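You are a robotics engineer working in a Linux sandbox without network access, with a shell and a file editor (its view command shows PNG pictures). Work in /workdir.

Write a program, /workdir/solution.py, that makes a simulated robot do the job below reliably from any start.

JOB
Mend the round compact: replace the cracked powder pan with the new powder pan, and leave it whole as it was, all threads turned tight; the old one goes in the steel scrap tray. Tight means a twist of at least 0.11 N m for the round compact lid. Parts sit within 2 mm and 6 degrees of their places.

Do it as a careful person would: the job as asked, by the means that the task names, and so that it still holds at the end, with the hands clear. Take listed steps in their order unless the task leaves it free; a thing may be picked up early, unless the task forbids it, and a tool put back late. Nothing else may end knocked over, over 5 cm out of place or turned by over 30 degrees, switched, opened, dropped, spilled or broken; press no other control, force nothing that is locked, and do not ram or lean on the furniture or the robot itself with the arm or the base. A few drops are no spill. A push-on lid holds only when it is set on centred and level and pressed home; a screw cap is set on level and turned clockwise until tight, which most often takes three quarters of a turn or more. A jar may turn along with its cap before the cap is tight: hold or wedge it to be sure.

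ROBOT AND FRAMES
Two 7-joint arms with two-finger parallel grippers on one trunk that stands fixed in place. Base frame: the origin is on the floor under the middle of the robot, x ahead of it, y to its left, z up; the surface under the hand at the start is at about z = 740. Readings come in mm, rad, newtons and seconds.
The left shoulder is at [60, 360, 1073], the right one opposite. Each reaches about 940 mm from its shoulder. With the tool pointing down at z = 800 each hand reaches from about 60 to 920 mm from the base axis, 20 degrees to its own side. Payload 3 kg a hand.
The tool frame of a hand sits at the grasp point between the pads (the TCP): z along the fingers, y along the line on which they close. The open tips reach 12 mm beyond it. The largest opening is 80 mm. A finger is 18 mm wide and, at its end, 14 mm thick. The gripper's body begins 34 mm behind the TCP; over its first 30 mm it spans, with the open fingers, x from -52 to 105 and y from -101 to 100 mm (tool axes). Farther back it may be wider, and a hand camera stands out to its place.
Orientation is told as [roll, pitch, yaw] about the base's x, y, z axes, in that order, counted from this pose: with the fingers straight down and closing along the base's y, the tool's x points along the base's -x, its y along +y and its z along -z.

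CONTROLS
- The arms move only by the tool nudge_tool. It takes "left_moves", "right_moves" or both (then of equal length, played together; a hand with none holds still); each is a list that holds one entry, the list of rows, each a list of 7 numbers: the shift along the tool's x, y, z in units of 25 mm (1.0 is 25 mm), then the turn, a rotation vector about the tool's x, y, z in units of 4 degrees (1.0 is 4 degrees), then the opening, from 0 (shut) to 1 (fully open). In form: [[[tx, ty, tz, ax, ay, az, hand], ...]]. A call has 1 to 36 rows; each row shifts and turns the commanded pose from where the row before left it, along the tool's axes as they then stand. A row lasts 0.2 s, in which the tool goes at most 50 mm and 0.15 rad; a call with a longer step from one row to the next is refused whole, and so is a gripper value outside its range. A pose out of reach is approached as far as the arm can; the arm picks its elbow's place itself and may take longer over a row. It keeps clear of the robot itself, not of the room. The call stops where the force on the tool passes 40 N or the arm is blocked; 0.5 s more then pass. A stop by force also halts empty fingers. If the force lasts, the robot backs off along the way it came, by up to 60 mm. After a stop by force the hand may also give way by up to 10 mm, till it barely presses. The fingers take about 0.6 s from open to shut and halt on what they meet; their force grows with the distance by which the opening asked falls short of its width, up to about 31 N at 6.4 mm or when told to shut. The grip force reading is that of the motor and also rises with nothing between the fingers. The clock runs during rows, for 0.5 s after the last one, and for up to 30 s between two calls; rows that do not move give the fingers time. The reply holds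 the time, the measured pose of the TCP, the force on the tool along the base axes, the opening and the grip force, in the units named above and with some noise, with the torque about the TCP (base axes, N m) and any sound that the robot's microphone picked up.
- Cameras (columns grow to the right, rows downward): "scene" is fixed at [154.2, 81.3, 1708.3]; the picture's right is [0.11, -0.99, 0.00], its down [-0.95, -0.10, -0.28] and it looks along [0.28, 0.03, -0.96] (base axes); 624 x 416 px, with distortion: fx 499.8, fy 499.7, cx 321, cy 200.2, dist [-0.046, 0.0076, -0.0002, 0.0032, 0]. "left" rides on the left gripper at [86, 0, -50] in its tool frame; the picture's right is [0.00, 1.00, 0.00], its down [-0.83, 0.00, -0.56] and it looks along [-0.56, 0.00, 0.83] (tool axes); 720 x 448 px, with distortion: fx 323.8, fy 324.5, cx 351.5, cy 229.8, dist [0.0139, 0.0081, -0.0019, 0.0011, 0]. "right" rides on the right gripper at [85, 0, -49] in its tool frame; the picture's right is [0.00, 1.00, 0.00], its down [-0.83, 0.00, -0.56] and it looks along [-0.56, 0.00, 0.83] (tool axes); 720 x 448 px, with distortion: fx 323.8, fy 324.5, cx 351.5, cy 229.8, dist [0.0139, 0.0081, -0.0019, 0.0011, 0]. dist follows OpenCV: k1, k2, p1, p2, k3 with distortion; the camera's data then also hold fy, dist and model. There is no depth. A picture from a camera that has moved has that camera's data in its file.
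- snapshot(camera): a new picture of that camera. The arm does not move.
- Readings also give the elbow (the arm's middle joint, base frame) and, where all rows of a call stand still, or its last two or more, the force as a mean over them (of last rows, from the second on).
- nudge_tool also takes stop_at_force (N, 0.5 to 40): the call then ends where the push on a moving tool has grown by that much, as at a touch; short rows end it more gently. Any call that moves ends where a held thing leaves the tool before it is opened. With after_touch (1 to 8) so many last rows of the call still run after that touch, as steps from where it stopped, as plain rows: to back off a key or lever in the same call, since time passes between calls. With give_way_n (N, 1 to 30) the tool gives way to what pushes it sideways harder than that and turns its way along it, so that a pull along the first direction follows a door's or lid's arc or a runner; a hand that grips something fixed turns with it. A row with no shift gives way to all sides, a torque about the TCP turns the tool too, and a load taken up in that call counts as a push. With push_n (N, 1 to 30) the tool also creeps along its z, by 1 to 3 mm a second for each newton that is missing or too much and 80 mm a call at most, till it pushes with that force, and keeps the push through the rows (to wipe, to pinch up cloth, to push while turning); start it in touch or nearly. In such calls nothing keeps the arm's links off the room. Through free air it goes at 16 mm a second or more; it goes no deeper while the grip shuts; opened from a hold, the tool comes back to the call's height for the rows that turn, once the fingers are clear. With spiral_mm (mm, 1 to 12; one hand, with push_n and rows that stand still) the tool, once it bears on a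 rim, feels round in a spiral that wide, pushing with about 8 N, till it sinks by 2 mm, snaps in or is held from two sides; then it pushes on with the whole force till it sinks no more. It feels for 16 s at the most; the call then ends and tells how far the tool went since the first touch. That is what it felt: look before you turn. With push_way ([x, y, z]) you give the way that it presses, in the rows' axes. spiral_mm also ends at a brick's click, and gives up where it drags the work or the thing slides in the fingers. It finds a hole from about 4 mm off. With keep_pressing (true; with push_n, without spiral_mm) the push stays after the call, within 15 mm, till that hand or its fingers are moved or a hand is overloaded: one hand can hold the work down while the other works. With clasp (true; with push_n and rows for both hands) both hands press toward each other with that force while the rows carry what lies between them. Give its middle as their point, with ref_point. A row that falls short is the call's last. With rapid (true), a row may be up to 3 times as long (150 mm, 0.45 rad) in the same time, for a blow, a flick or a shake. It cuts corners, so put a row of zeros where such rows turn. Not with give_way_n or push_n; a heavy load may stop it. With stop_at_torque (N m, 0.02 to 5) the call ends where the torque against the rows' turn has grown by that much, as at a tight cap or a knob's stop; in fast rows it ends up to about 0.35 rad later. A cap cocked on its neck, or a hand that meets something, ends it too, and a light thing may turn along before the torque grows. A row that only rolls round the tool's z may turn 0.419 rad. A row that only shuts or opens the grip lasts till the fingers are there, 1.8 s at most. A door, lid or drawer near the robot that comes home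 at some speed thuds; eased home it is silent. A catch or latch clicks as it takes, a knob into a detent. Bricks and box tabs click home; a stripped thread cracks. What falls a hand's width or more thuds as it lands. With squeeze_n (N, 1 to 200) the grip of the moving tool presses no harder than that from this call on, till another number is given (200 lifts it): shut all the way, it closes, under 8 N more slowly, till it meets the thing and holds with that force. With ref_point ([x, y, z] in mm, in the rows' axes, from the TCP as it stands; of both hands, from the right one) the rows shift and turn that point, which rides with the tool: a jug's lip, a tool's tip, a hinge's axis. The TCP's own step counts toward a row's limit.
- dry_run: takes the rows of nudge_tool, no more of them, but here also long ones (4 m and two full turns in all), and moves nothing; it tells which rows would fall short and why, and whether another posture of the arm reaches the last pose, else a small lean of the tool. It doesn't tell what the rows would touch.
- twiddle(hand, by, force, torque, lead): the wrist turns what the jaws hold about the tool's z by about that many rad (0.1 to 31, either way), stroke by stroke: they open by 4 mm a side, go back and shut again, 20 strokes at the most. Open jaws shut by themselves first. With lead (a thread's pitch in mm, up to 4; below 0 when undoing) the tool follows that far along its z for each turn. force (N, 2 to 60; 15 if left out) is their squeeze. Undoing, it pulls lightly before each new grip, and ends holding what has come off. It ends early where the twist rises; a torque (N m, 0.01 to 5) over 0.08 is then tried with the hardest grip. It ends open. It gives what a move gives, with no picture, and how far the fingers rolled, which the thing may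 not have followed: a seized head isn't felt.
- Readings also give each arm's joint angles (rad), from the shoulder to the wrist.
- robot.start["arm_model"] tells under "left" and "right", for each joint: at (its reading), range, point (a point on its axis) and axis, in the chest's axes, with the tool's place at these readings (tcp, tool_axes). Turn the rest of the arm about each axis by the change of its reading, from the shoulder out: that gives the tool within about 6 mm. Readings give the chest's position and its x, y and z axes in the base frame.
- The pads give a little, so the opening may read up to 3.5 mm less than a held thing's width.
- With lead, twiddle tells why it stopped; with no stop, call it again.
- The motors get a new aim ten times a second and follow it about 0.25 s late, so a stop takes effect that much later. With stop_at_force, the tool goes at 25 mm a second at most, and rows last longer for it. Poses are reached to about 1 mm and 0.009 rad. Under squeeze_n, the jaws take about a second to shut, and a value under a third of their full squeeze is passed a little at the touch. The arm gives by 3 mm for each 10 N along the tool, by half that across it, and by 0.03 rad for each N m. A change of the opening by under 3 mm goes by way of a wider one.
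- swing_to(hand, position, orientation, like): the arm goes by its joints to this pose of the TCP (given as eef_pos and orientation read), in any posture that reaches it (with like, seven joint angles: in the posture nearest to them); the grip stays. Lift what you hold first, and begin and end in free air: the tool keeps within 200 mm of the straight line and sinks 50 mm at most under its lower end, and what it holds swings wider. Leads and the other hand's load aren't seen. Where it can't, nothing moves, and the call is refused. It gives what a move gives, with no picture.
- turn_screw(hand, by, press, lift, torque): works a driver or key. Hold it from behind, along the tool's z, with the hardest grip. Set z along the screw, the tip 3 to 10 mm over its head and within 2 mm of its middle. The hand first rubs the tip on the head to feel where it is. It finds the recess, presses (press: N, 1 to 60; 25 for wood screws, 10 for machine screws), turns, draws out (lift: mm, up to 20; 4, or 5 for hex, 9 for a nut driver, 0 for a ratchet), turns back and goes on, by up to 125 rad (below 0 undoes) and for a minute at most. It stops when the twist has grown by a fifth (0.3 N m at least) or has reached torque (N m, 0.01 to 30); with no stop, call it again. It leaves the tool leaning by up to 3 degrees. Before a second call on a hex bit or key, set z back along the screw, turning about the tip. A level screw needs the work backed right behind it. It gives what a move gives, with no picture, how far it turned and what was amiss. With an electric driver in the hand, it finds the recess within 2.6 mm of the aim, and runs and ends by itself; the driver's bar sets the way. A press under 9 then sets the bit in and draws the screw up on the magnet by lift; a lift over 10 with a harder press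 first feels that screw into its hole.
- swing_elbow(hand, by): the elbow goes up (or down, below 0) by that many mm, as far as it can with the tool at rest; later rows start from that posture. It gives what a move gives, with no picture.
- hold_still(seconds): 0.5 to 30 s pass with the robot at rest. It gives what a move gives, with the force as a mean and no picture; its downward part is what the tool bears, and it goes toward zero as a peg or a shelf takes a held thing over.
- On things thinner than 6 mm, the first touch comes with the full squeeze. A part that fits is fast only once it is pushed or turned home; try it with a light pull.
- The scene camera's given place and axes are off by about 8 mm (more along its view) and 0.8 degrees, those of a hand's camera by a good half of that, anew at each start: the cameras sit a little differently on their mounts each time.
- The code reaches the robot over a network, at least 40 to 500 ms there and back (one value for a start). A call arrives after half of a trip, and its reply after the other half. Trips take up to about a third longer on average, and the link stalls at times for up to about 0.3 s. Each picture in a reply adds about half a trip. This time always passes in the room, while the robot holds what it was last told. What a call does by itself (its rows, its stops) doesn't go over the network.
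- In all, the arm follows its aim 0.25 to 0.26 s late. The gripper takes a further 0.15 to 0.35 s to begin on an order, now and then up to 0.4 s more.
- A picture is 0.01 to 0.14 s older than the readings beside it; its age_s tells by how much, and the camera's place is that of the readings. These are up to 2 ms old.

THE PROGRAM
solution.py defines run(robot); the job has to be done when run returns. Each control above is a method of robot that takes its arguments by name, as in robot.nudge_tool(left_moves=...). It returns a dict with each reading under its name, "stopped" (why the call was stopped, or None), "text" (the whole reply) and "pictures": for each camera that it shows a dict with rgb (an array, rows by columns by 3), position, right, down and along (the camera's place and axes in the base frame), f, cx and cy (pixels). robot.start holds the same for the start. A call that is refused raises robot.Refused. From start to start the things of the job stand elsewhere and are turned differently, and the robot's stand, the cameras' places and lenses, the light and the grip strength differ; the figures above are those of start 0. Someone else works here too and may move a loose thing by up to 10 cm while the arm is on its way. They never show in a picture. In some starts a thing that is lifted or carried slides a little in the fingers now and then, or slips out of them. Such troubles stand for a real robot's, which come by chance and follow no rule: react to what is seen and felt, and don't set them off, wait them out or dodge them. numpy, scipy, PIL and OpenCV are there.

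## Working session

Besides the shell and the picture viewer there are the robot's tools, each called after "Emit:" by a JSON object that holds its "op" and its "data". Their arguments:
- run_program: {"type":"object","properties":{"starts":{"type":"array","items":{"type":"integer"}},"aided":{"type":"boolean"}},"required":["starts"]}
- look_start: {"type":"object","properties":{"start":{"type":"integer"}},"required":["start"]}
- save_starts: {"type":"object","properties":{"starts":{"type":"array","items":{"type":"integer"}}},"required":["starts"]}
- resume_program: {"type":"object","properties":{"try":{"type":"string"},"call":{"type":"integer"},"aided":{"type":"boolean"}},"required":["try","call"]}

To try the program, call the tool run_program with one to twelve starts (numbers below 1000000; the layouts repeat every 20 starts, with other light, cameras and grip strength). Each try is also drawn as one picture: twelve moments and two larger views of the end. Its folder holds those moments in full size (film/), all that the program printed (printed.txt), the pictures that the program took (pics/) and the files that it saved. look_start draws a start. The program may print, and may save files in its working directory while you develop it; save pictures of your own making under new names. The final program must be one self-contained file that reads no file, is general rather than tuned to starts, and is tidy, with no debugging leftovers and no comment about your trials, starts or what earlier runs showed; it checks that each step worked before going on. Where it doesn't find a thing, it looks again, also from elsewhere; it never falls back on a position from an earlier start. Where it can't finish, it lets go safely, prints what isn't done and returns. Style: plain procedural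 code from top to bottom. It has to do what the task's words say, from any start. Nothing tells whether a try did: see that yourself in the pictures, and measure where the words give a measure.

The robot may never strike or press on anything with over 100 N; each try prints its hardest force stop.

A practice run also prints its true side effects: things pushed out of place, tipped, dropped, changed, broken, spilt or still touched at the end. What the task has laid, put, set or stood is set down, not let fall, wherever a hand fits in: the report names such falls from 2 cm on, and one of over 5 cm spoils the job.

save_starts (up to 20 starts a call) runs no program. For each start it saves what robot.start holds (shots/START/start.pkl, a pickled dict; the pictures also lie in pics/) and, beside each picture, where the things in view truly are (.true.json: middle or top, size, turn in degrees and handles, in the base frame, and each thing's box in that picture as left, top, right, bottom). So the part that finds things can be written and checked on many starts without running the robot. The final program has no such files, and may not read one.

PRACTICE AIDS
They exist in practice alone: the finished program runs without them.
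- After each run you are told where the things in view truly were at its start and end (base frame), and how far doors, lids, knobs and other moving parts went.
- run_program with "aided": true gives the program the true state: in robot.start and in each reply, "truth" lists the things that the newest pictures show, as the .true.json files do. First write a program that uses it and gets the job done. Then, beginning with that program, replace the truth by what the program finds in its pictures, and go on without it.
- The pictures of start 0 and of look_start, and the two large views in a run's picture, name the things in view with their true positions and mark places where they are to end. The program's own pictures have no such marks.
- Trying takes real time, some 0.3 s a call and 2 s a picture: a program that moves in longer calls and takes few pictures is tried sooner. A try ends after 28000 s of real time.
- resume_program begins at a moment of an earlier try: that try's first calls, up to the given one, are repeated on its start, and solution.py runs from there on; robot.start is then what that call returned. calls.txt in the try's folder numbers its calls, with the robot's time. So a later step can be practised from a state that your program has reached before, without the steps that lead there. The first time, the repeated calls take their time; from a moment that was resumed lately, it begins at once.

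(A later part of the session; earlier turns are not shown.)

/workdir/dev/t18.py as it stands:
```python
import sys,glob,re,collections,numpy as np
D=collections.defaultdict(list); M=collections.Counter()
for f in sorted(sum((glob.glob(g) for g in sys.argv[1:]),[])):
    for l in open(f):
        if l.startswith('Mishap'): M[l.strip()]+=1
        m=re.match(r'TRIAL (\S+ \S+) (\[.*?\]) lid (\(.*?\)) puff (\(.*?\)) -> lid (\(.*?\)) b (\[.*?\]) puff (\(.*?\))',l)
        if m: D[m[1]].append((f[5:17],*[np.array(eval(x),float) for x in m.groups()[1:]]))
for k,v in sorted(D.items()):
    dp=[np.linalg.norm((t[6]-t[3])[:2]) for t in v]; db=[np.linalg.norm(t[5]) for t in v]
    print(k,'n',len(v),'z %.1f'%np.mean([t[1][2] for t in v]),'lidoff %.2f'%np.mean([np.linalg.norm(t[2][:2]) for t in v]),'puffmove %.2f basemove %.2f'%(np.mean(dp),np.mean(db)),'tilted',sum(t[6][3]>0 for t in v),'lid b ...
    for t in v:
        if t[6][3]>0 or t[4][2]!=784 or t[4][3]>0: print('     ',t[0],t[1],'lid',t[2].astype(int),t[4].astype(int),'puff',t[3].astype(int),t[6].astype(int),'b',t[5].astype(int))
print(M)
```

```bash
cd /workdir; python3 dev/t18.py 'runs/049_*/trace.txt'
```

```text
6 soft2 n 32 z 5.8 lidoff 1.00 puffmove 0.42 basemove 1.32 tilted 0 lid bad 0
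6 soft200 n 32 z 5.9 lidoff 1.14 puffmove 0.36 basemove 0.98 tilted 0 lid bad 1
      049_start154 [0.6 1.2 6. ] lid [  1   1 790   1] [  0  -2 790   1] puff [  0  -1 785   0] [  0  -1 785   0] b [ 1 -6]
6 step n 32 z 5.9 lidoff 1.00 puffmove 0.46 basemove 1.05 tilted 0 lid bad 3
      049_start102 [1.2 0.3 6.2] lid [  2   0 790   0] [  0  -1 785   6] puff [  0   1 785   0] [  0   0 785   0] b [1 4]
      049_start107 [-0.3  0.2  5.8] lid [ -1   0 790   0] [  0   1 786   4] puff [ -1  -1 785   0] [ -1   0 785   0] b [-1 -5]
      049_start119 [ 0.1 -1.1  5.6] lid [  0  -2 790   0] [  0   1 785   4] puff [ -1  -1 785   0] [ -1  -1 785   0] b [ 0 -6]
Counter()
```

```bash
cd /workdir && wc -l dev/main.py && sed -n 1,330p dev/main.py
```

```text
885 dev/main.py
"""Mend the round compact: swap its cracked powder pan for the new one.

One hand does the work and finds everything with its own camera. The lid is turned with the
fingertips pressed on its top, so that the same press holds the loose base on the board.
Lengths are in mm, angles in degrees, forces in N. A part's place is the middle of its foot.
"""
from collections import namedtuple
from types import SimpleNamespace

import cv2
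import numpy as np
from scipy.optimize import least_squares
from scipy.spatial.transform import Rotation

# seat: height of the foot in the whole compact; grip: TCP over the foot;
# rim: radius and height of the circle that is measured in pictures (the lid's gold ring);
# below: the part that it goes over; force: what it is pressed home with.
Part = namedtuple("Part", "colour radius height seat grip rim below force")
PARTS = {
    "base": Part("purple", 29.0, 17.0, 0.0, 15.0, (29.1, 11.5), None, None),
    "cracked pan": Part("peach", 20.0, 13.0, 12.0, 18.8, (19.4, 13.0), "base", None),
    "new pan": Part("peach", 20.0, 13.0, 12.0, 18.8, (19.4, 13.0), "base", 6),
    "bezel": Part("gold", 25.0, 13.0, 17.0, 14.5, (24.9, 13.2), "new pan", 14),
    "puff": Part("pink", 21.0, 11.5, 27.0, 17.0, (21.1, 9.3), "bezel", 3),
    "lid": Part("purple", 29.5, 32.3, 12.0, 24.0, (19.2, 32.3), "puff", None),
}
# Hue, its tolerance and full saturation, with the board taken as neutral grey.
COLOURS = {"purple": (-6, 26, 0.42), "pink": (24, 18, 0.26), "peach": (55, 10, 0.5), "gold": (68, 11, 0.5)}
TABLE, BOARD_THICKNESS, BOARD_HALF = 740.0, 12.0, (165.0, 230.0)
TRAY_HALF, TRAY_FLOOR, TRAY_RIM = (55.0, 55.0), 4.0, 13.0
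THREAD_RISE, THREAD_TURN = 3.75, 540.0
LID_GAP = 4.0  # the lid is let go this far over the start of its thread
TIGHT = (0.21, 0.15)  # N m: the twist aimed at and the least accepted, both over the 0.11 that is asked

TIP = 12.0  # fingertips beyond the TCP
LOW_GRIP = TIP + 3  # TCP over a part's foot when it is gripped as deep as can be
GIVE = 0.3  # mm that the arm yields for each N along the tool
REACH = 790.0  # from the shoulder, level, with the tool pointing down
HOVER = 85.0  # TCP over the board when the empty hand travels
BEYOND = 55.0  # with the TCP this far past a thing, the camera looks nearly straight down on it
DOWN = np.diag([-1.0, 1.0, -1.0])
UP = np.array([0.0, 0.0, 1.0])
WAYS = np.array([[np.cos(a), np.sin(a), 0.0] for a in np.radians(np.arange(0, 360, 5))])
CLEAR, FAINT = 0.35, 0.16  # least match of a part's outline: in plain view, and in glare or nearly edge-on
CELL = 2.5
PLAN = np.mgrid[150:860:CELL, -450:450:CELL, 0:1].transpose(1, 2, 3, 0)[:, :, 0]


class Mishap(Exception):
    """A check failed; the step is begun again."""


def check(holds, otherwise):
    if not holds:
        raise Mishap(otherwise)


def wrap(angle, period=360.0):
    return (angle + period / 2) % period - period / 2


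def apart(a, b):
    return np.linalg.norm(a[..., :2] - b[..., :2], axis=-1)


def at_height(point, z):
    return np.array([point[0], point[1], z])


def best(scored):
    return max(scored, key=lambda entry: entry[0])


# ---------------------------------------------------------------- moving

def attitude(yaw, lean=0.0):
    return Rotation.from_euler("yz", [lean, yaw], degrees=True).as_matrix() @ DOWN


def new_arm(robot, side):
    start, model = robot.start, robot.start["arm_model"][side]
    arm = SimpleNamespace(
        robot=robot, side=side, outward=1 if side == "left" else -1, opening=80.0, held=None, heard="",
        shoulder=np.add(start["chest position"], np.dot(model["point"][0], start["chest axes"])),
        sense=np.sign(model["axis"][6][2]), wrist_range=np.degrees(model["range"][6]),
        yaw=0.0, wrist=np.degrees(start[side + "_joint angles"][6]), mount=np.zeros(6), bias=np.zeros(3))
    arm.aside = np.array([380.0, 480.0 * arm.outward, 1070.0])
    read(arm, start)
    return arm


def read(arm, reply):
    side = arm.side
    angles = np.degrees(reply[side + "_orientation"])
    wrist = np.degrees(reply[side + "_joint angles"][6])
    rough = arm.yaw + arm.sense * (wrist - arm.wrist)
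    arm.yaw, arm.lean, arm.wrist = rough + wrap(angles[2] - rough), angles[1], wrist
    arm.rot = Rotation.from_euler("xyz", angles, degrees=True).as_matrix() @ DOWN
    arm.pos = np.array(reply[side + "_eef_pos"], float)
    arm.load = reply[side + "_wrist_force"][2]
    arm.stop = reply["stopped"] or ""
    arm.width = reply[side + "_gripper_width"]
    arm.heard += " ".join(line for line in reply["text"].splitlines() if line.startswith("heard"))


def holding(arm, name):
    return -4.0 < arm.width - 2 * PARTS[name].radius < 1.0


def nudge(arm, rows, **options):
    """Play rows of shifts and turns; True if they ran to their end."""
    rows = [[*map(float, row), arm.opening / 80] for row in rows]
    for first in range(0, len(rows), 36):
        read(arm, arm.robot.nudge_tool(**{arm.side + "_moves": [rows[first:first + 36]]}, **options))
        check(not arm.held or holding(arm, arm.held), f"the {arm.held} slipped in the fingers or out of them")
        if arm.stop:
            return False
    return True


def stay(arm, rows=1, **options):
    return nudge(arm, np.zeros((rows, 6)), **options)


def shift(arm, by, step=5.0, **options):
    count = max(1, int(np.ceil(np.linalg.norm(by) / step)))
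    return nudge(arm, [[*(arm.rot.T @ by / count / 25), 0, 0, 0]] * count, **options)


def roll(arm, by, step, **options):
    """Turn about the vertical, anticlockwise from above for a positive angle."""
    count = int(np.ceil(abs(by) / step))
    return nudge(arm, [[0, 0, 0, 0, 0, -by / count / 4]] * count, **options)


def fly(arm, to, yaw=None, lean=0.0):
    """Go through free air in a straight line, starting and ending gently."""
    way, turn, tip = np.subtract(to, arm.pos), 0.0 if yaw is None else yaw - arm.yaw, lean - arm.lean
    steps = max(np.linalg.norm(way) / (18 if arm.held else 30), np.hypot(turn, tip) / 7, 1.5)
    share = (1 - np.cos(np.linspace(0, np.pi, int(np.ceil(steps * np.pi / 2)) + 1))) / 2
    frames = [arm.rot] + [attitude(arm.yaw + turn * s, arm.lean + tip * s) for s in share[1:]]
    rows = [[*(a.T @ way * s / 25), *Rotation.from_matrix(a.T @ b).as_rotvec(degrees=True) / 4]
            for a, b, s in zip(frames, frames[1:], np.diff(share))]
    check(nudge(arm, rows), "the arm was stopped on its way")


def travel(arm, to, yaw=None, lean=0.0):
    """Rise first, cross over, sink last."""
    if to[2] > arm.pos[2] + 3:
        fly(arm, at_height(arm.pos, to[2]), lean=arm.lean)
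    if to[2] < arm.pos[2] - 30:
        fly(arm, at_height(to, arm.pos[2]), yaw, lean)
    fly(arm, to, yaw, lean)


def settle(arm, to):
    """Work off what the joints' friction leaves of a move."""
    for _ in range(8):
        if apart(to, arm.pos) < 0.6 and abs(to[2] - arm.pos[2]) < 0.7:
            return
        shift(arm, 0.8 * (to - arm.pos))
    check(np.linalg.norm(to - arm.pos) < 2.0, "the arm doesn't reach its aim")


def sink(arm, to):
    check(shift(arm, to - arm.pos, step=3.0, stop_at_force=4), "something is in the hand's way")
    settle(arm, to)


def touch(arm, lowest):
    check(not shift(arm, (lowest - arm.pos[2]) * UP, step=1.25, stop_at_force=2.5), "the hand met nothing below")


def press(arm, force):
    for _ in range(4):
        stay(arm, 5, push_n=force)
        if arm.load > 0.7 * force - 1:
            return
    raise Mishap("the hand finds nothing to press on")


def ease(arm):
    if arm.load > 1:
        shift(arm, (GIVE * arm.load + 1) * UP)


def let_go(arm, opening):
    """Open by stages, so that no pad drags the part along."""
    width, arm.held = arm.width, None
    ease(arm)
    for stage in (width - 2, width + 2, width + 6, opening):
        arm.opening = float(np.clip(stage, 0, 80))
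        stay(arm)


def swing(arm, to, angles=(0, 0, 0)):
    """Go through free air by the joints, into a posture like the one at the start."""
    read(arm, arm.robot.swing_to(hand=arm.side, position=to.tolist(), orientation=np.radians(angles).tolist(),
                                 like=arm.robot.start[arm.side + "_joint angles"]))
    arm.yaw = wrap(arm.yaw)
    check(not arm.stop, "the arm was stopped on its way")


def retire(arm):
    let_go(arm, 80)
    shift(arm, -70 * arm.rot[:, 2], step=10)
    swing(arm, arm.aside)


def wrist_span(arm):
    low, high = sorted(arm.yaw + arm.sense * (arm.wrist_range - arm.wrist))
    return low + 14, high - 14


# ---------------------------------------------------------------- seeing

def look(arm):
    """Take a picture and balance it on its commonest pale tint, which is the board's."""
    picture = arm.robot.snapshot(camera=arm.side)["pictures"][arm.side]
    rgb = cv2.GaussianBlur(picture["rgb"].astype(np.float32), (0, 0), 0.8) + 2
    some = rgb[::3, ::3].reshape(-1, 3)
    tints = np.log(some[:, [0, 2]] / some[:, 1:2])
    counts = cv2.GaussianBlur(np.histogram2d(*tints.T, bins=40, range=[[-0.25, 0.25]] * 2)[0], (0, 0), 1.5)
    common = (np.array(np.unravel_index(counts.argmax(), counts.shape)) + 0.5) / 80 - 0.25
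    red, green, blue = cv2.split(rgb / np.median(some[abs(tints - common).max(1) < 0.04], axis=0))
    light, chroma = (red + green + blue) / 3, (red - green) + 1j * (red + green - 2 * blue) / 3 ** 0.5
    view = SimpleNamespace(picture=picture, light=light, yellow=chroma.imag, tint=chroma / light)
    pose_camera(view, arm.mount, arm.bias)
    return view


def pose_camera(view, mount, bias):
    axes = np.transpose([view.picture[key] for key in ("right", "down", "along")])
    view.eye = view.picture["position"] - bias + axes @ mount[:3]
    view.axes = axes @ Rotation.from_rotvec(mount[3:], degrees=True).as_matrix()


def sample(view, image, points, unseen=0.0):
    """The image's values where these points of the room appear in it."""
    lens = view.picture
    x, y, depth = np.moveaxis((points - view.eye) @ view.axes, -1, 0)
    x, y = x / np.maximum(depth, 1), y / np.maximum(depth, 1)
    k1, k2, p1, p2, k3 = lens["dist"]
    s = np.minimum(x * x + y * y, 4)
    radial = 1 + s * (k1 + s * (k2 + s * k3))
    column = lens["cx"] + lens["f"] * (x * radial + 2 * p1 * x * y + p2 * (s + 2 * x * x))
    row = lens["cy"] + lens["fy"] * (y * radial + p1 * (s + 2 * y * y) + 2 * p2 * x * y)
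    return cv2.remap(image.astype(np.float32), column.astype(np.float32), row.astype(np.float32),
                     cv2.INTER_LINEAR, borderValue=unseen)


def colour(view, name, most=1.0):
    hue, tolerance, saturation = COLOURS[PARTS[name].colour]
    off = abs(np.angle(view.tint * np.exp(-1j * np.radians(hue)), deg=True))
    return np.clip(abs(view.tint) / saturation, 0, most) * np.clip(2 - 2 * off / tolerance, 0, 1)


def walls(view, name, places, ways, radius):
    """Where a part's own colour runs on down a wall that faces the camera."""
    return ((places - view.eye) @ ways.T + radius < 0) & (PARTS[name].colour != "peach")


def match(view, name, places):
    """Of many places, the one where the part's outline stands out best, and how well (0 to 1)."""
    part, ways, image = PARTS[name], WAYS[::3], colour(view, name)
    radius, height = (part.radius, part.height - 2) if name == "lid" else part.rim
    heights = np.where(walls(view, name, places, ways, radius), 0.0, height)
    outline = places[:, None] + radius * ways + heights[..., None] * UP
    face = places[:, None] + radius * (0.85 if name == "bezel" else 0.45) * ways + height * UP
    inner, outer = outline - 2.5 * ways, outline + 2.5 * ways
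    inside, outside, filled = (sample(view, image, points).mean(1) for points in (inner, outer, face))
    scores = (inside - outside) * np.sqrt(filled)
    if part.colour == "peach":  # a pan's steel back, grey and paler than the shade all round it, is a faint match
        paler = np.log(sample(view, view.light, inner, 1.0) / sample(view, view.light, outer, 1.0))
        grey = sample(view, abs(view.tint) < 0.15, face).mean(1) > 0.9
        scores = np.maximum(scores, 0.3 * np.tanh(np.percentile(paler, 25, axis=1) / 0.3) * grey)
    return scores.max(), places[scores.argmax()]


def rim_rays(view, name, place, reach):
    """Lines of sight, in the camera's axes, to where the part's rim crosses spokes from its supposed middle."""
    radius, height = PARTS[name].rim
    circle, steps = place + height * UP + radius * WAYS, np.arange(-reach - 1.25, reach + 1.3, 0.25)
    image = view.yellow if name == "lid" else colour(view, name, most=1.4)
    profile = sample(view, image, circle[:, None] + WAYS[:, None] * steps[:, None], np.nan)
    inner, middle, outer = profile[:, :-10], profile[:, 5:-5], profile[:, 10:]
    edge = np.nan_to_num(5 * np.minimum(middle - inner, middle - outer) if name == "lid" else inner - outer)
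    near_peak = abs(np.arange(edge.shape[1]) - edge.argmax(1)[:, None]) < 7
    weights = np.clip(edge - 0.5 * edge.max(1, keepdims=True), 0, None) * near_peak
    offsets = weights @ steps[5:-5] / (weights.sum(1) + 1e-9)
    seen = (edge.max(1) > 0.3) & ((name == "lid") | ~walls(view, name, place, WAYS, radius))
    return ((circle + WAYS * offsets[:, None])[seen] - view.eye) @ view.axes


def misses(view, name, rays, place):
    radius, height = PARTS[name].rim
    ways = rays @ view.axes.T
    return apart(view.eye + ways * (place[2] + height - view.eye[2]) / ways[:, 2:], place) - radius


def fit(view, name, guess, free=2):
    """The place that puts the rim on its edges, moving the first `free` coordinates; else None."""
    place = np.array(guess, float)
    for reach in (6, 3, 1.5):
        rays = rim_rays(view, name, place, reach)
        if len(rays) < 14:
            return None
        place[:free] = least_squares(lambda p: misses(view, name, rays, np.r_[p, place[free:]]),
                                     place[:free], loss="cauchy", f_scale=0.4).x
    return place if np.sum(abs(misses(view, name, rays, place)) < 0.6) >= max(14, len(rays) / 2) else None


def is_cracked(view, place):
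    """Whether dark lines cross the powder of the pan at this place."""
    rings = place + PARTS["new pan"].height * UP + np.arange(4, 16)[:, None, None] * WAYS
    light = sample(view, view.light, rings)
    return np.mean(light < 0.85 * np.median(light, axis=1, keepdims=True)) > 0.08


def ribbon(view, place):
    """The direction of the pale ribbon across the puff at this place; None if none shows."""
    rings = place + PARTS["puff"].height * UP + np.arange(8, 16)[:, None, None] * WAYS
    pink = sample(view, colour(view, "puff"), rings).mean(0)
    wave = -pink @ (WAYS[:, 0] + 1j * WAYS[:, 1]) ** 2
    return np.angle(wave, deg=True) / 2 if abs(wave) > 4 else None


def inset(points, box):
    """How far points lie inside a rectangle, given as middle, yaw and half sizes."""
    middle, yaw, half = box
```

```bash
cd /workdir && sed -n 330,900p dev/main.py
```

```text
    middle, yaw, half = box
    along = (points[..., :2] - middle[:2]) @ attitude(yaw)[:2, :2]
    return (half - abs(along)).min(-1)


def best_box(evidence, half, inner, outer, yaws):
    """The rectangle in a plan with most evidence in one band of insets and least in another."""
    size = int((np.hypot(*half) - outer[0]) / CELL)
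    cells = np.mgrid[-size:size + 1, -size:size + 1].transpose(1, 2, 0) * CELL
    found = []
    for yaw in yaws:
        depth = inset(cells, (np.zeros(2), yaw, half))
        pro, contra = [(depth > low) & (depth < high) for low, high in (inner, outer)]
        scores = cv2.filter2D(evidence, -1, pro / pro.sum() - contra / contra.sum(), borderType=cv2.BORDER_CONSTANT)
        found.append((scores.max(), (PLAN.reshape(-1, 3)[scores.argmax()], yaw, half)))
    return best(found)


def spot_tray(view, bench):
    light = np.log(sample(view, view.light, PLAN + (bench.top + TRAY_RIM) * UP, np.nan))
    lines = np.clip(np.nan_to_num(np.hypot(*np.gradient(light))) / 0.1, 0, 1) * (inset(PLAN, bench.board) > -15)
    return best_box(lines.astype(np.float32), TRAY_HALF, (-2, 11), (-17, -7), range(0, 90, 4))


# ---------------------------------------------------------------- finding

def in_base(bench, name):
    return apart(bench.at[name], bench.at["base"]) < 10


def note(bench, name, place):
    """Record a part's place. If it is at the height of its seat, the base and all in it are there too."""
    within_play = name == "puff" and apart(place, bench.at["base"]) < 2
    if abs(place[2] - bench.top - PARTS[name].seat) < 4 and not within_play:
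        for other in [other for other in bench.at if in_base(bench, other)]:
            bench.at[other] = at_height(place, bench.at[other][2])
    bench.at[name] = place


def search(view, bench, name, within, least=FAINT):
    """Roughly where a part shows, within this distance of its last place; None if it doesn't."""
    last, found = bench.at[name], [(least, None)]
    near = PLAN[(apart(PLAN, last) < within) & (inset(PLAN, bench.board) > -20)]
    others = [(there - view.eye, 25 if PARTS[other].colour == PARTS[name].colour else 8)
              for other, there in bench.at.items()
              if apart(there, last) > 35 and abs(COLOURS[PARTS[other].colour][0] - COLOURS[PARTS[name].colour][0]) < 20]
    for z in range(0, 31, 6):
        places = near + (bench.top + z) * UP
        for sight, gap in others:  # leave out what is in line with another part of a like colour
            places = places[np.linalg.norm(np.cross(places - view.eye, sight), axis=1) > gap * np.linalg.norm(sight)]
        if len(places):
            found.append(match(view, name, places))
    return best(found)[1]


def measure(view, bench, name, guess):
    """The exact place of a part that lies level and top up on the board, in the tray or in its seat; else None."""
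    place = None if guess is None else fit(view, name, guess, free=3)
    if place is None:
        return None
    seat = bench.top + PARTS[name].seat
    levels = (bench.top + (TRAY_FLOOR if inset(place, bench.tray) > 0 else 0),
              np.clip(place[2], seat, seat + (THREAD_RISE if name == "lid" else 0)))
    level = min(levels, key=lambda z: abs(z - place[2]))
    place = fit(view, name, at_height(place, level)) if abs(level - place[2]) < 5.5 else None
    return None if place is None or (name == "puff" and ribbon(view, place) is None) else place


def clear_yaw(arm, bench, name, place, level=True):
    """The smallest turn of the hand that leaves room for the fingers and keeps the arm within reach.

    For a part askew it is the turn with the most room, which lies across the slope off what the part leans on.
    """
    def cost(yaw):
        frame = attitude(yaw)
        spread = np.outer([-1, 1], PARTS[name].radius + np.array([15, 25, 35])).ravel()
        fingers = place + spread[:, None] * frame[:, 1]
        gaps = [apart(fingers, there).min() - PARTS[other].radius for other, there in bench.at.items()
                if other != name and (apart(there, place) > 10 or not level)]
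        gaps.append(abs(inset(fingers, bench.tray)).min() + 5)
        stretch = apart(place - BEYOND * frame[:, 0], arm.shoulder) - REACH
        return max(0, (18 if level else 50) - min(gaps)) + max(0, stretch) + abs(yaw) / 100
    return min(-arm.outward * np.arange(-30, 151, 15), key=cost)


def carrying_height(arm, bench):
    if not arm.held:
        return bench.top + HOVER
    tallest = max(there[2] + PARTS[name].height for name, there in bench.at.items() if name != arm.held)
    return tallest + 8 + arm.offset[2]


def find(arm, bench, name):
    """Look at a part from right above it, searching the board if it is gone. True if it lies level."""
    least, across = CLEAR, -90 * arm.outward
    lookouts = [(bench.at[name], 0, 200, CLEAR), (bench.board[0], 0, 300, CLEAR), (bench.board[0], across, 300, CLEAR),
                (bench.board[0], across, 250, FAINT), (bench.board[0], 0, 250, FAINT)]
    for _ in range(8):
        last = bench.at[name]
        yaw = clear_yaw(arm, bench, name, last)
        travel(arm, at_height(last - BEYOND * attitude(yaw)[:, 0], carrying_height(arm, bench)), yaw)
        view = bench.view = look(arm)
        place = measure(view, bench, name, search(view, bench, name, 12))
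        if place is not None:
            seen = name if "pan" not in name else "cracked pan" if is_cracked(view, place) else "new pan"
            if seen == name:
                note(bench, name, place)
                return True
            elsewhere = bench.at[seen] if apart(bench.at[seen], place) > 35 else bench.board[0]
            bench.at[name], bench.at[seen] = at_height(elsewhere, bench.top), place
            continue
        guess = search(view, bench, name, 140, least)
        if guess is not None and apart(guess, last) < 12:
            bench.at[name] = guess
            return False
        while guess is None and lookouts:
            over, yaw, height, least = lookouts.pop(0)
            travel(arm, at_height(over, bench.top + height), yaw, 20)
            guess = search(look(arm), bench, name, 600, least)
        if guess is None:
            break
        bench.at[name] = guess
    raise Mishap(f"the {name} wasn't found")


def look_round(arm, bench):
    """From high up, see where the parts that lie about have got to."""
    travel(arm, at_height(bench.board[0], bench.top + 300), 0, 20)
    view = look(arm)
    for name in PARTS:
        if not in_base(bench, name) and search(view, bench, name, 15, CLEAR) is None:
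            guess = search(view, bench, name, 140, CLEAR)
            if guess is not None:
                bench.at[name] = at_height(guess, bench.top)


def find_tray(arm, bench):
    for over, height in ((bench.tray[0], 130), (bench.tray[0], 200), (bench.board[0], 300), (None, 130)):
        over = bench.tray[0] if over is None else over
        travel(arm, at_height(over, bench.top + height), 0, 10)
        score, tray = spot_tray(look(arm), bench)
        if score > 0.3:
            bench.tray = tray
            if apart(tray[0], over) < 30:
                return at_height(tray[0], bench.top + TRAY_FLOOR)
    raise Mishap("the scrap tray wasn't found")


def survey(arms, ahead, height):
    """Find the board, the compact, the new pan and the tray from high up, with both cameras."""
    views, top = [], TABLE + BOARD_THICKNESS
    for arm in arms:
        travel(arm, [ahead, 190 * arm.outward, height], 0, 24)
        views.append(look(arm))
    grey = sum(sample(view, np.where(abs(view.tint) < 0.15, 1, -1), PLAN + top * UP) for view in views)
    board_score, board = best_box(grey.clip(-1, 1), BOARD_HALF, (0, 40), (-25, 0), range(-90, 90, 3))
    check(board_score > 1.0, "the board wasn't seen")
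    bench = SimpleNamespace(top=top, board=board, taken=[], snapped=False, ribbon=None, wary=False)
    places = PLAN[inset(PLAN, board) > 0] + top * UP
    tray_score, bench.tray = best(spot_tray(view, bench) for view in views)
    lid_score, lid = best(match(view, "lid", places + PARTS["lid"].seat * UP) for view in views)
    pan_score, pan = best(match(view, "new pan", places) for view in views)
    check(min(tray_score, lid_score, pan_score) > 0.3, "the compact, the new pan and the tray weren't all seen")
    bench.at = {name: at_height(lid, top + part.seat) for name, part in PARTS.items()}
    bench.at["new pan"] = pan
    return bench


def calibrate(arm, bench):
    """Solve for how the camera sits on the hand, from views of the lid's ring; then feel the lid's height."""
    views, rays, tools = [], [], []
    for yaw, lean, ahead, aside, height in ((0, 0, 0, 0, 150), (0, 22, 0, 0, 100), (0, 0, 40, 35, 75),
                                            (90, 0, 0, -35, 75), (170, 0, 30, 0, 80), (90, -12, 30, 0, 85)):
        yaw *= -arm.outward
        travel(arm, at_height(bench.at["lid"] + attitude(yaw) @ [-ahead, aside, 0], bench.top + height), yaw, lean)
        view = look(arm)
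        guess = search(view, bench, "lid", 40)
        place = None if guess is None else fit(view, "lid", guess, free=3)
        if place is None:
            continue
        if not views:
            note(bench, "lid", at_height(place, bench.at["lid"][2]))
        views.append(view)
        rays.append(rim_rays(view, "lid", place, 2))
        tools.append((np.c_[arm.rot, np.eye(3)[:, :2]], view.picture["position"] - arm.pos))
    check(len(views) >= 5, "the compact wasn't where it had been")
    # The camera's given place and the tool's reading differ by a small constant in the base frame.
    terms, offsets = (np.concatenate(column) for column in zip(*tools))
    bias = np.append(np.linalg.lstsq(terms, offsets, rcond=None)[0][3:], 0)

    def errors(unknown):
        for view in views:
            pose_camera(view, unknown[:6], bias)
        return [misses(view, "lid", ray, unknown[6:]) for view, ray in zip(views, rays)]

    solved = least_squares(lambda unknown: np.concatenate(errors(unknown)), np.r_[np.zeros(6), bench.at["lid"]],
                           loss="soft_l1", f_scale=0.2).x
    check(max(np.median(abs(error)) for error in errors(solved)) < 0.6, "the views of the compact don't agree")
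    mount, lid = solved[:6], solved[6:]
    felt = feel_top(arm, "lid", lid, arm.yaw)
    check(abs(felt - lid[2]) < 4, "the lid wasn't felt where it was seen")
    arm.mount, arm.bias, bench.top = mount, bias + (lid[2] - felt) * UP, felt - PARTS["lid"].seat
    bench.at = {name: at_height(there, bench.top) if name == "new pan" else
                at_height(lid, bench.top + PARTS[name].seat) for name, there in bench.at.items()}


# ---------------------------------------------------------------- handling

def feel_top(arm, name, place, yaw, doubt=6):
    """Stand the fingertips on a part's top; gives the height of its foot."""
    over = PARTS[name].height + TIP
    arm.opening = 34 if name == "bezel" else 26
    travel(arm, at_height(place, max(arm.pos[2], place[2] + over + 12)), yaw)
    sink(arm, at_height(place, min(arm.pos[2], place[2] + over + doubt)))
    touch(arm, place[2] + over - doubt)
    return arm.pos[2] - over


def probe(arm, bench, name):
    """Feel for a part that may lie askew, and rise again."""
    felt = feel_top(arm, name, bench.at[name], clear_yaw(arm, bench, name, bench.at[name], False), doubt=40)
    fly(arm, at_height(arm.pos, bench.top + HOVER))
    return felt


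def lies_level(arm, bench, name):
    """Find a part and tell whether it lies level. After a mishap, a touch has to confirm the picture."""
    before = dict(bench.at)
    level = find(arm, bench, name)
    if level and bench.wary and probe(arm, bench, name) > bench.at[name][2] + 1.5:
        level, bench.at = False, {**before, name: bench.at[name]}
    return level


def pick(arm, bench, name, level):
    """Grip a part that has just been found, and lift it. One askew is gripped low, unless it lies on another."""
    part, place = PARTS[name], bench.at[name]
    yaw = clear_yaw(arm, bench, name, place, level)
    if not level:
        on_top = any(apart(there, place) < PARTS[other].radius for other, there in bench.at.items() if other != name)
        lowest = bench.top + LOW_GRIP - part.grip
        place = at_height(place, max(probe(arm, bench, name) - 6, lowest) if on_top else lowest)
    arm.opening = min(2 * part.radius + (16 if level else 26), 80)
    travel(arm, at_height(place, arm.pos[2]), yaw)
    settle(arm, at_height(place, arm.pos[2]))
    if level:
        sink(arm, place + part.grip * UP)
    else:
        shift(arm, place + part.grip * UP - arm.pos, step=1.25, stop_at_force=2.5)
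    before, arm.opening = arm.pos, 0.0
    if name == "bezel" and level and in_base(bench, name):
        # Barely shut, the tips slide down to the base's neck and hold the base while the bezel is pulled.
        stay(arm, squeeze_n=3)
        stay(arm, 10, push_n=14)
        stay(arm, 2, squeeze_n=200)
        shift(arm, (GIVE * arm.load + 3) * UP, step=2.5)
        place, bench.snapped = place + 2 * UP, False
    else:
        stay(arm, squeeze_n=200)
    check(holding(arm, name), f"the fingers closed to {arm.width:.0f} mm, which isn't the {name}")
    arm.held = name
    arm.offset = arm.rot.T @ ((place if level else at_height(place, bench.top)) - arm.pos) * [1, 0, 1]
    fly(arm, at_height(before, carrying_height(arm, bench)))


def carry(arm, bench, place, yaw):
    """Bring the held part over a place; gives the TCP's position for setting it there."""
    goal = place - attitude(yaw) @ arm.offset
    travel(arm, at_height(goal, carrying_height(arm, bench)), yaw)
    return goal


def release(arm, bench, height, spare=16):
    """Open, see that the part stayed between the pads, and rise."""
    name = arm.held
    bench.at[name] = place = at_height(arm.pos + arm.rot @ arm.offset, height)
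    for _ in range(3):
        let_go(arm, 2 * PARTS[name].radius + spare)
        _, seen = match(look(arm), name, place + np.outer(np.arange(-10, 11), arm.rot[:, 1]))
        if apart(seen, place) < spare / 2 - 1:
            break
        arm.opening = 0.0
        stay(arm)
    else:
        let_go(arm, 80)
    fly(arm, at_height(arm.pos, bench.top + HOVER))


def set_down(arm, bench, place, spare=16):
    """Lower the held part until it rests, and let go. Where it rests too soon, nothing is parked again."""
    goal = carry(arm, bench, place, clear_yaw(arm, bench, arm.held, place))
    if shift(arm, goal + 9 * UP - arm.pos, step=3.0, stop_at_force=4):
        touch(arm, place[2] + TIP - 3)
    if arm.pos[2] > goal[2] + 6:
        bench.taken.append(place)
    release(arm, bench, place[2], spare)


def park(arm, bench):
    """Set the held part down on a roomy place of the board near the base."""
    others = [there for name, there in bench.at.items() if name != arm.held]
    room = [apart(PLAN, there) - 30 for there in others + bench.taken]
    room += [-inset(PLAN, bench.tray), inset(PLAN, bench.board) + 10, REACH - apart(PLAN, arm.shoulder)]
    worth = np.minimum(np.min(room, axis=0), 72) - 0.12 * apart(PLAN, bench.at["base"])
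    set_down(arm, bench, at_height(PLAN.reshape(-1, 3)[worth.argmax()], bench.top))


def recover(arm, bench):
    """Set down what is still held, open and rise."""
    for _ in range(3):
        name = arm.held
        try:
            if name and holding(arm, name):
                park(arm, bench)
            elif name:
                bench.at[name], arm.held = at_height(arm.pos, bench.top), None
            elif arm.opening == 0:
                let_go(arm, max(arm.width + 16, 26))
            return fly(arm, at_height(arm.pos, max(arm.pos[2], bench.top + HOVER)), lean=arm.lean)
        except (Mishap, arm.robot.Refused) as trouble:
            print(f"Mishap: {trouble}.")


def turn_over(arm, bench):
    """Pass the held part to the other hand, which faces it with fingers crossed and parks it the other way up."""
    name, other, meeting = arm.held, arm.partner, np.array([500.0, 0.0, bench.top + 190])
    fly(arm, at_height(arm.pos, meeting[2]))
    try:
        swing(arm, meeting, (-90 * arm.outward, 90 - 45 * arm.outward, 0))
        grip = arm.pos + arm.rot @ (arm.offset - [0, 0, PARTS[name].height - LOW_GRIP])
        swing(other, grip + 110 * arm.rot[:, 2], (-90 * other.outward, 90 - 45 * other.outward, 0))
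        sink(other, grip)
        other.opening = 0.0
        stay(other)
        if holding(other, name):
            other.held, other.offset = name, np.array([0, 0, LOW_GRIP])
    finally:
        holder, empty = (other, arm) if other.held else (arm, other)
        retire(empty)
        swing(holder, meeting)
        recover(holder, bench)
        retire(other)


# ---------------------------------------------------------------- the steps of the job

def stand_on_lid(arm, bench, end):
    """Put the fingertips on the lid with the wrist at one end of its span; gives the turn that is free."""
    fly(arm, at_height(bench.at["lid"], arm.pos[2]))
    span = wrist_span(arm)
    feel_top(arm, "lid", bench.at["lid"], span[end])
    return span[1] - span[0]


def lid_rise(arm, bench):
    """With the fingertips on the lid: how far it stands over its closed height."""
    return arm.pos[2] - TIP - PARTS["lid"].height - bench.top - PARTS["lid"].seat


def unscrew(arm, bench):
    """Turn the lid free. One that has only just caught its thread has to be turned in a little first."""
    if bench.at["lid"][2] > bench.top + PARTS["lid"].seat + THREAD_RISE / 2:
        stand_on_lid(arm, bench, 1)
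        roll(arm, -120, 9, push_n=16)
        ease(arm)
        check(sits_right(arm, bench, "lid"), "the lid isn't level on the base")
    turned = 0.0
    for _ in range(5):
        free, begun = stand_on_lid(arm, bench, 0), arm.yaw
        if lid_rise(arm, bench) < 0.6:
            press(arm, 28)
            roll(arm, 36, 6, push_n=28)
        roll(arm, begun + free - arm.yaw, 14, push_n=16)
        turned += arm.yaw - begun
        rise = lid_rise(arm, bench)
        ease(arm)
        check(sits_right(arm, bench, "lid"), "the lid isn't level on the base")
        if turned > THREAD_TURN + 40 and rise > THREAD_RISE - 0.8:
            return
    raise Mishap("the lid doesn't come up")


def take_off(arm, bench, name):
    """See to it that a part lies level on the board, well clear of the base."""
    for parked in range(5):
        level = lies_level(arm, bench, name)
        if name == "puff" and level and bench.ribbon is None:
            bench.ribbon = ribbon(bench.view, bench.at[name])
        if level and apart(bench.at[name], bench.at["base"]) > 72:
            return
        if name == "lid" and level and in_base(bench, name):
            unscrew(arm, bench)
        pick(arm, bench, name, level)
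        if parked and not level:  # set down flat, it still doesn't show its top: it is upside down
            turn_over(arm, bench)
        else:
            park(arm, bench)
    raise Mishap(f"the {name} doesn't come to lie on the board")


def scrap(arm, bench, name):
    for _ in range(4):
        middle = find_tray(arm, bench)
        if not lies_level(arm, bench, name):
            take_off(arm, bench, name)
        if inset(bench.at[name], bench.tray) > 22:
            return
        pick(arm, bench, name, True)
        set_down(arm, bench, middle, spare=10)
    raise Mishap(f"the {name} doesn't come to lie in the tray")


def turn_back(bench):
    """The turn that lays the ribbon of the puff, which has just been found, as it lay at first."""
    return wrap(bench.ribbon - ribbon(bench.view, bench.at["puff"]), 180)


def sits_right(arm, bench, name):
    """Whether a part is in its seat: the pan by sight, the bezel by its snap, the puff by ribbon and touch."""
    if not (find(arm, bench, name) and in_base(bench, name)):
        return False
    place = bench.at[name]
    if name == "new pan":
        base = fit(bench.view, "base", at_height(place, bench.top))
        return base is not None and apart(place, base) < 1.5
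    if name == "puff":
        felt = feel_top(arm, name, place, arm.yaw)
        return felt - place[2] < 0.8 and abs(turn_back(bench)) < 4
    return name != "bezel" or bench.snapped


def press_home(arm, bench, name, goal):
    arm.heard = ""
    touch(arm, goal[2] - 6)
    press(arm, PARTS[name].force)
    proud, snapped = arm.pos[2] - goal[2], "snap" in arm.heard
    if name == "bezel":
        bench.snapped = snapped
    if proud > 1.5 and not snapped:
        ease(arm)
        if name == "bezel":  # it looks much the same upside down
            turn_over(arm, bench)
        raise Mishap(f"the {name} stands {proud:.1f} mm too high")


def slip_over(arm, goal):
    """Lower the lid over the bezel to just above its thread, trying a little to each side if it lands on the bezel.

    Let go there, it centres itself on the thread. Held fast, it would jerk the base and toss the puff from its seat.
    """
    above = arm.pos[2]
    for aside in (np.zeros(3), *WAYS[::18]):
        settle(arm, at_height(goal + aside, above))
        if shift(arm, (goal[2] + LID_GAP - above) * UP, step=2.5, stop_at_force=4):
            return settle(arm, goal + aside + LID_GAP * UP)
        shift(arm, (above - arm.pos[2]) * UP)
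    raise Mishap("the lid doesn't go over the bezel")


def seat(arm, bench, name):
    """Set a part in its seat, over the one below it."""
    part, below = PARTS[name], PARTS[name].below
    check(find(arm, bench, name), f"the {name} doesn't lie level")
    pick(arm, bench, name, True)
    yaw = clear_yaw(arm, bench, below, bench.at[below])
    if name == "puff":
        yaw = wrap(arm.yaw + turn_back(bench) + 45 * arm.outward, 180) - 45 * arm.outward
    check(find(arm, bench, below) and in_base(bench, below), f"the {below} isn't in its place")
    height = bench.top + part.seat + (THREAD_RISE if name == "lid" else 0)
    goal = carry(arm, bench, at_height((bench.at[below] + bench.at["base"]) / 2, height), yaw)
    settle(arm, at_height(goal, arm.pos[2]))
    sink(arm, at_height(goal, bench.at[below][2] + PARTS[below].height + 3 + arm.offset[2]))
    if name == "lid":
        slip_over(arm, goal)
    else:
        press_home(arm, bench, name, goal)
    release(arm, bench, height)


def put_in(arm, bench, name):
    """Put a part in its seat; first the one below it, if that has been knocked out of place."""
    below = PARTS[name].below
    take_off(arm, bench, name)
    if below != "base" and not sits_right(arm, bench, below):
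        put_in(arm, bench, below)
    seat(arm, bench, name)
    check(sits_right(arm, bench, name), f"the {name} doesn't sit right")


def close(arm, bench, name):
    put_in(arm, bench, name)
    for _ in range(5):
        free = stand_on_lid(arm, bench, 1)
        press(arm, 16)
        if not roll(arm, 90 - free, 9, push_n=16, stop_at_torque=0.07):
            for twist in TIGHT:
                press(arm, 30)
                rise = lid_rise(arm, bench)
                check(rise < 1.0, f"the lid jams {rise:.1f} mm too high")
                roll(arm, -45, 1.5, push_n=30, stop_at_torque=twist)
                if "torque" in arm.stop:
                    ease(arm)
                    return
        ease(arm)
        check(sits_right(arm, bench, name), "the lid isn't level on the base")
    raise Mishap("the lid doesn't get tight")


def prepare(arms):
    """Look the place over, choose the nearer arm and calibrate its camera."""
    for ahead, height in ((480, 1070), (400, 1120), (560, 1120), (480, 1020)):
        try:
            bench = survey(arms, ahead, height)
            things = np.array([bench.at["base"], bench.at["new pan"], bench.tray[0]])
            arm, idle = sorted(arms, key=lambda one: apart(things, one.shoulder).max())
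            fly(idle, idle.aside, 0)
            arm.partner = idle
            calibrate(arm, bench)
            return arm, bench
        except Mishap as trouble:
            print(f"Mishap: {trouble}.")
    raise Mishap("the things of the job weren't found")


def attempt(arm, bench, step, name):
    for left in range(7, -1, -1):
        try:
            if bench.wary:
                look_round(arm, bench)
            return step(arm, bench, name)
        except (Mishap, arm.robot.Refused) as trouble:
            print(f"Mishap: {trouble}.")
            bench.wary = True
            recover(arm, bench)
            check(left and not arm.held, trouble)


def run(robot):
    steps = [("take off the lid", take_off, "lid"),
             ("take out the puff", take_off, "puff"),
             ("take off the bezel", take_off, "bezel"),
             ("put the cracked pan in the tray", scrap, "cracked pan"),
             ("put in the new pan", put_in, "new pan"),
             ("snap on the bezel", put_in, "bezel"),
             ("put in the puff", put_in, "puff"),
             ("screw the lid tight", close, "lid"),
             ("see that the cracked pan is still in the tray", scrap, "cracked pan")]
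    try:
        arm, bench = prepare([new_arm(robot, side) for side in ("left", "right")])
        while steps:
            attempt(arm, bench, *steps[0][1:])
            steps.pop(0)
        travel(arm, at_height(arm.pos, bench.top + 150))
        print("The compact is mended and the cracked pan is in the scrap tray.")
    except (Mishap, robot.Refused) as trouble:
        print(f"Stopped: {trouble}. Not done: {', '.join(step[0] for step in steps) or 'lifting the hand clear'}.")
```

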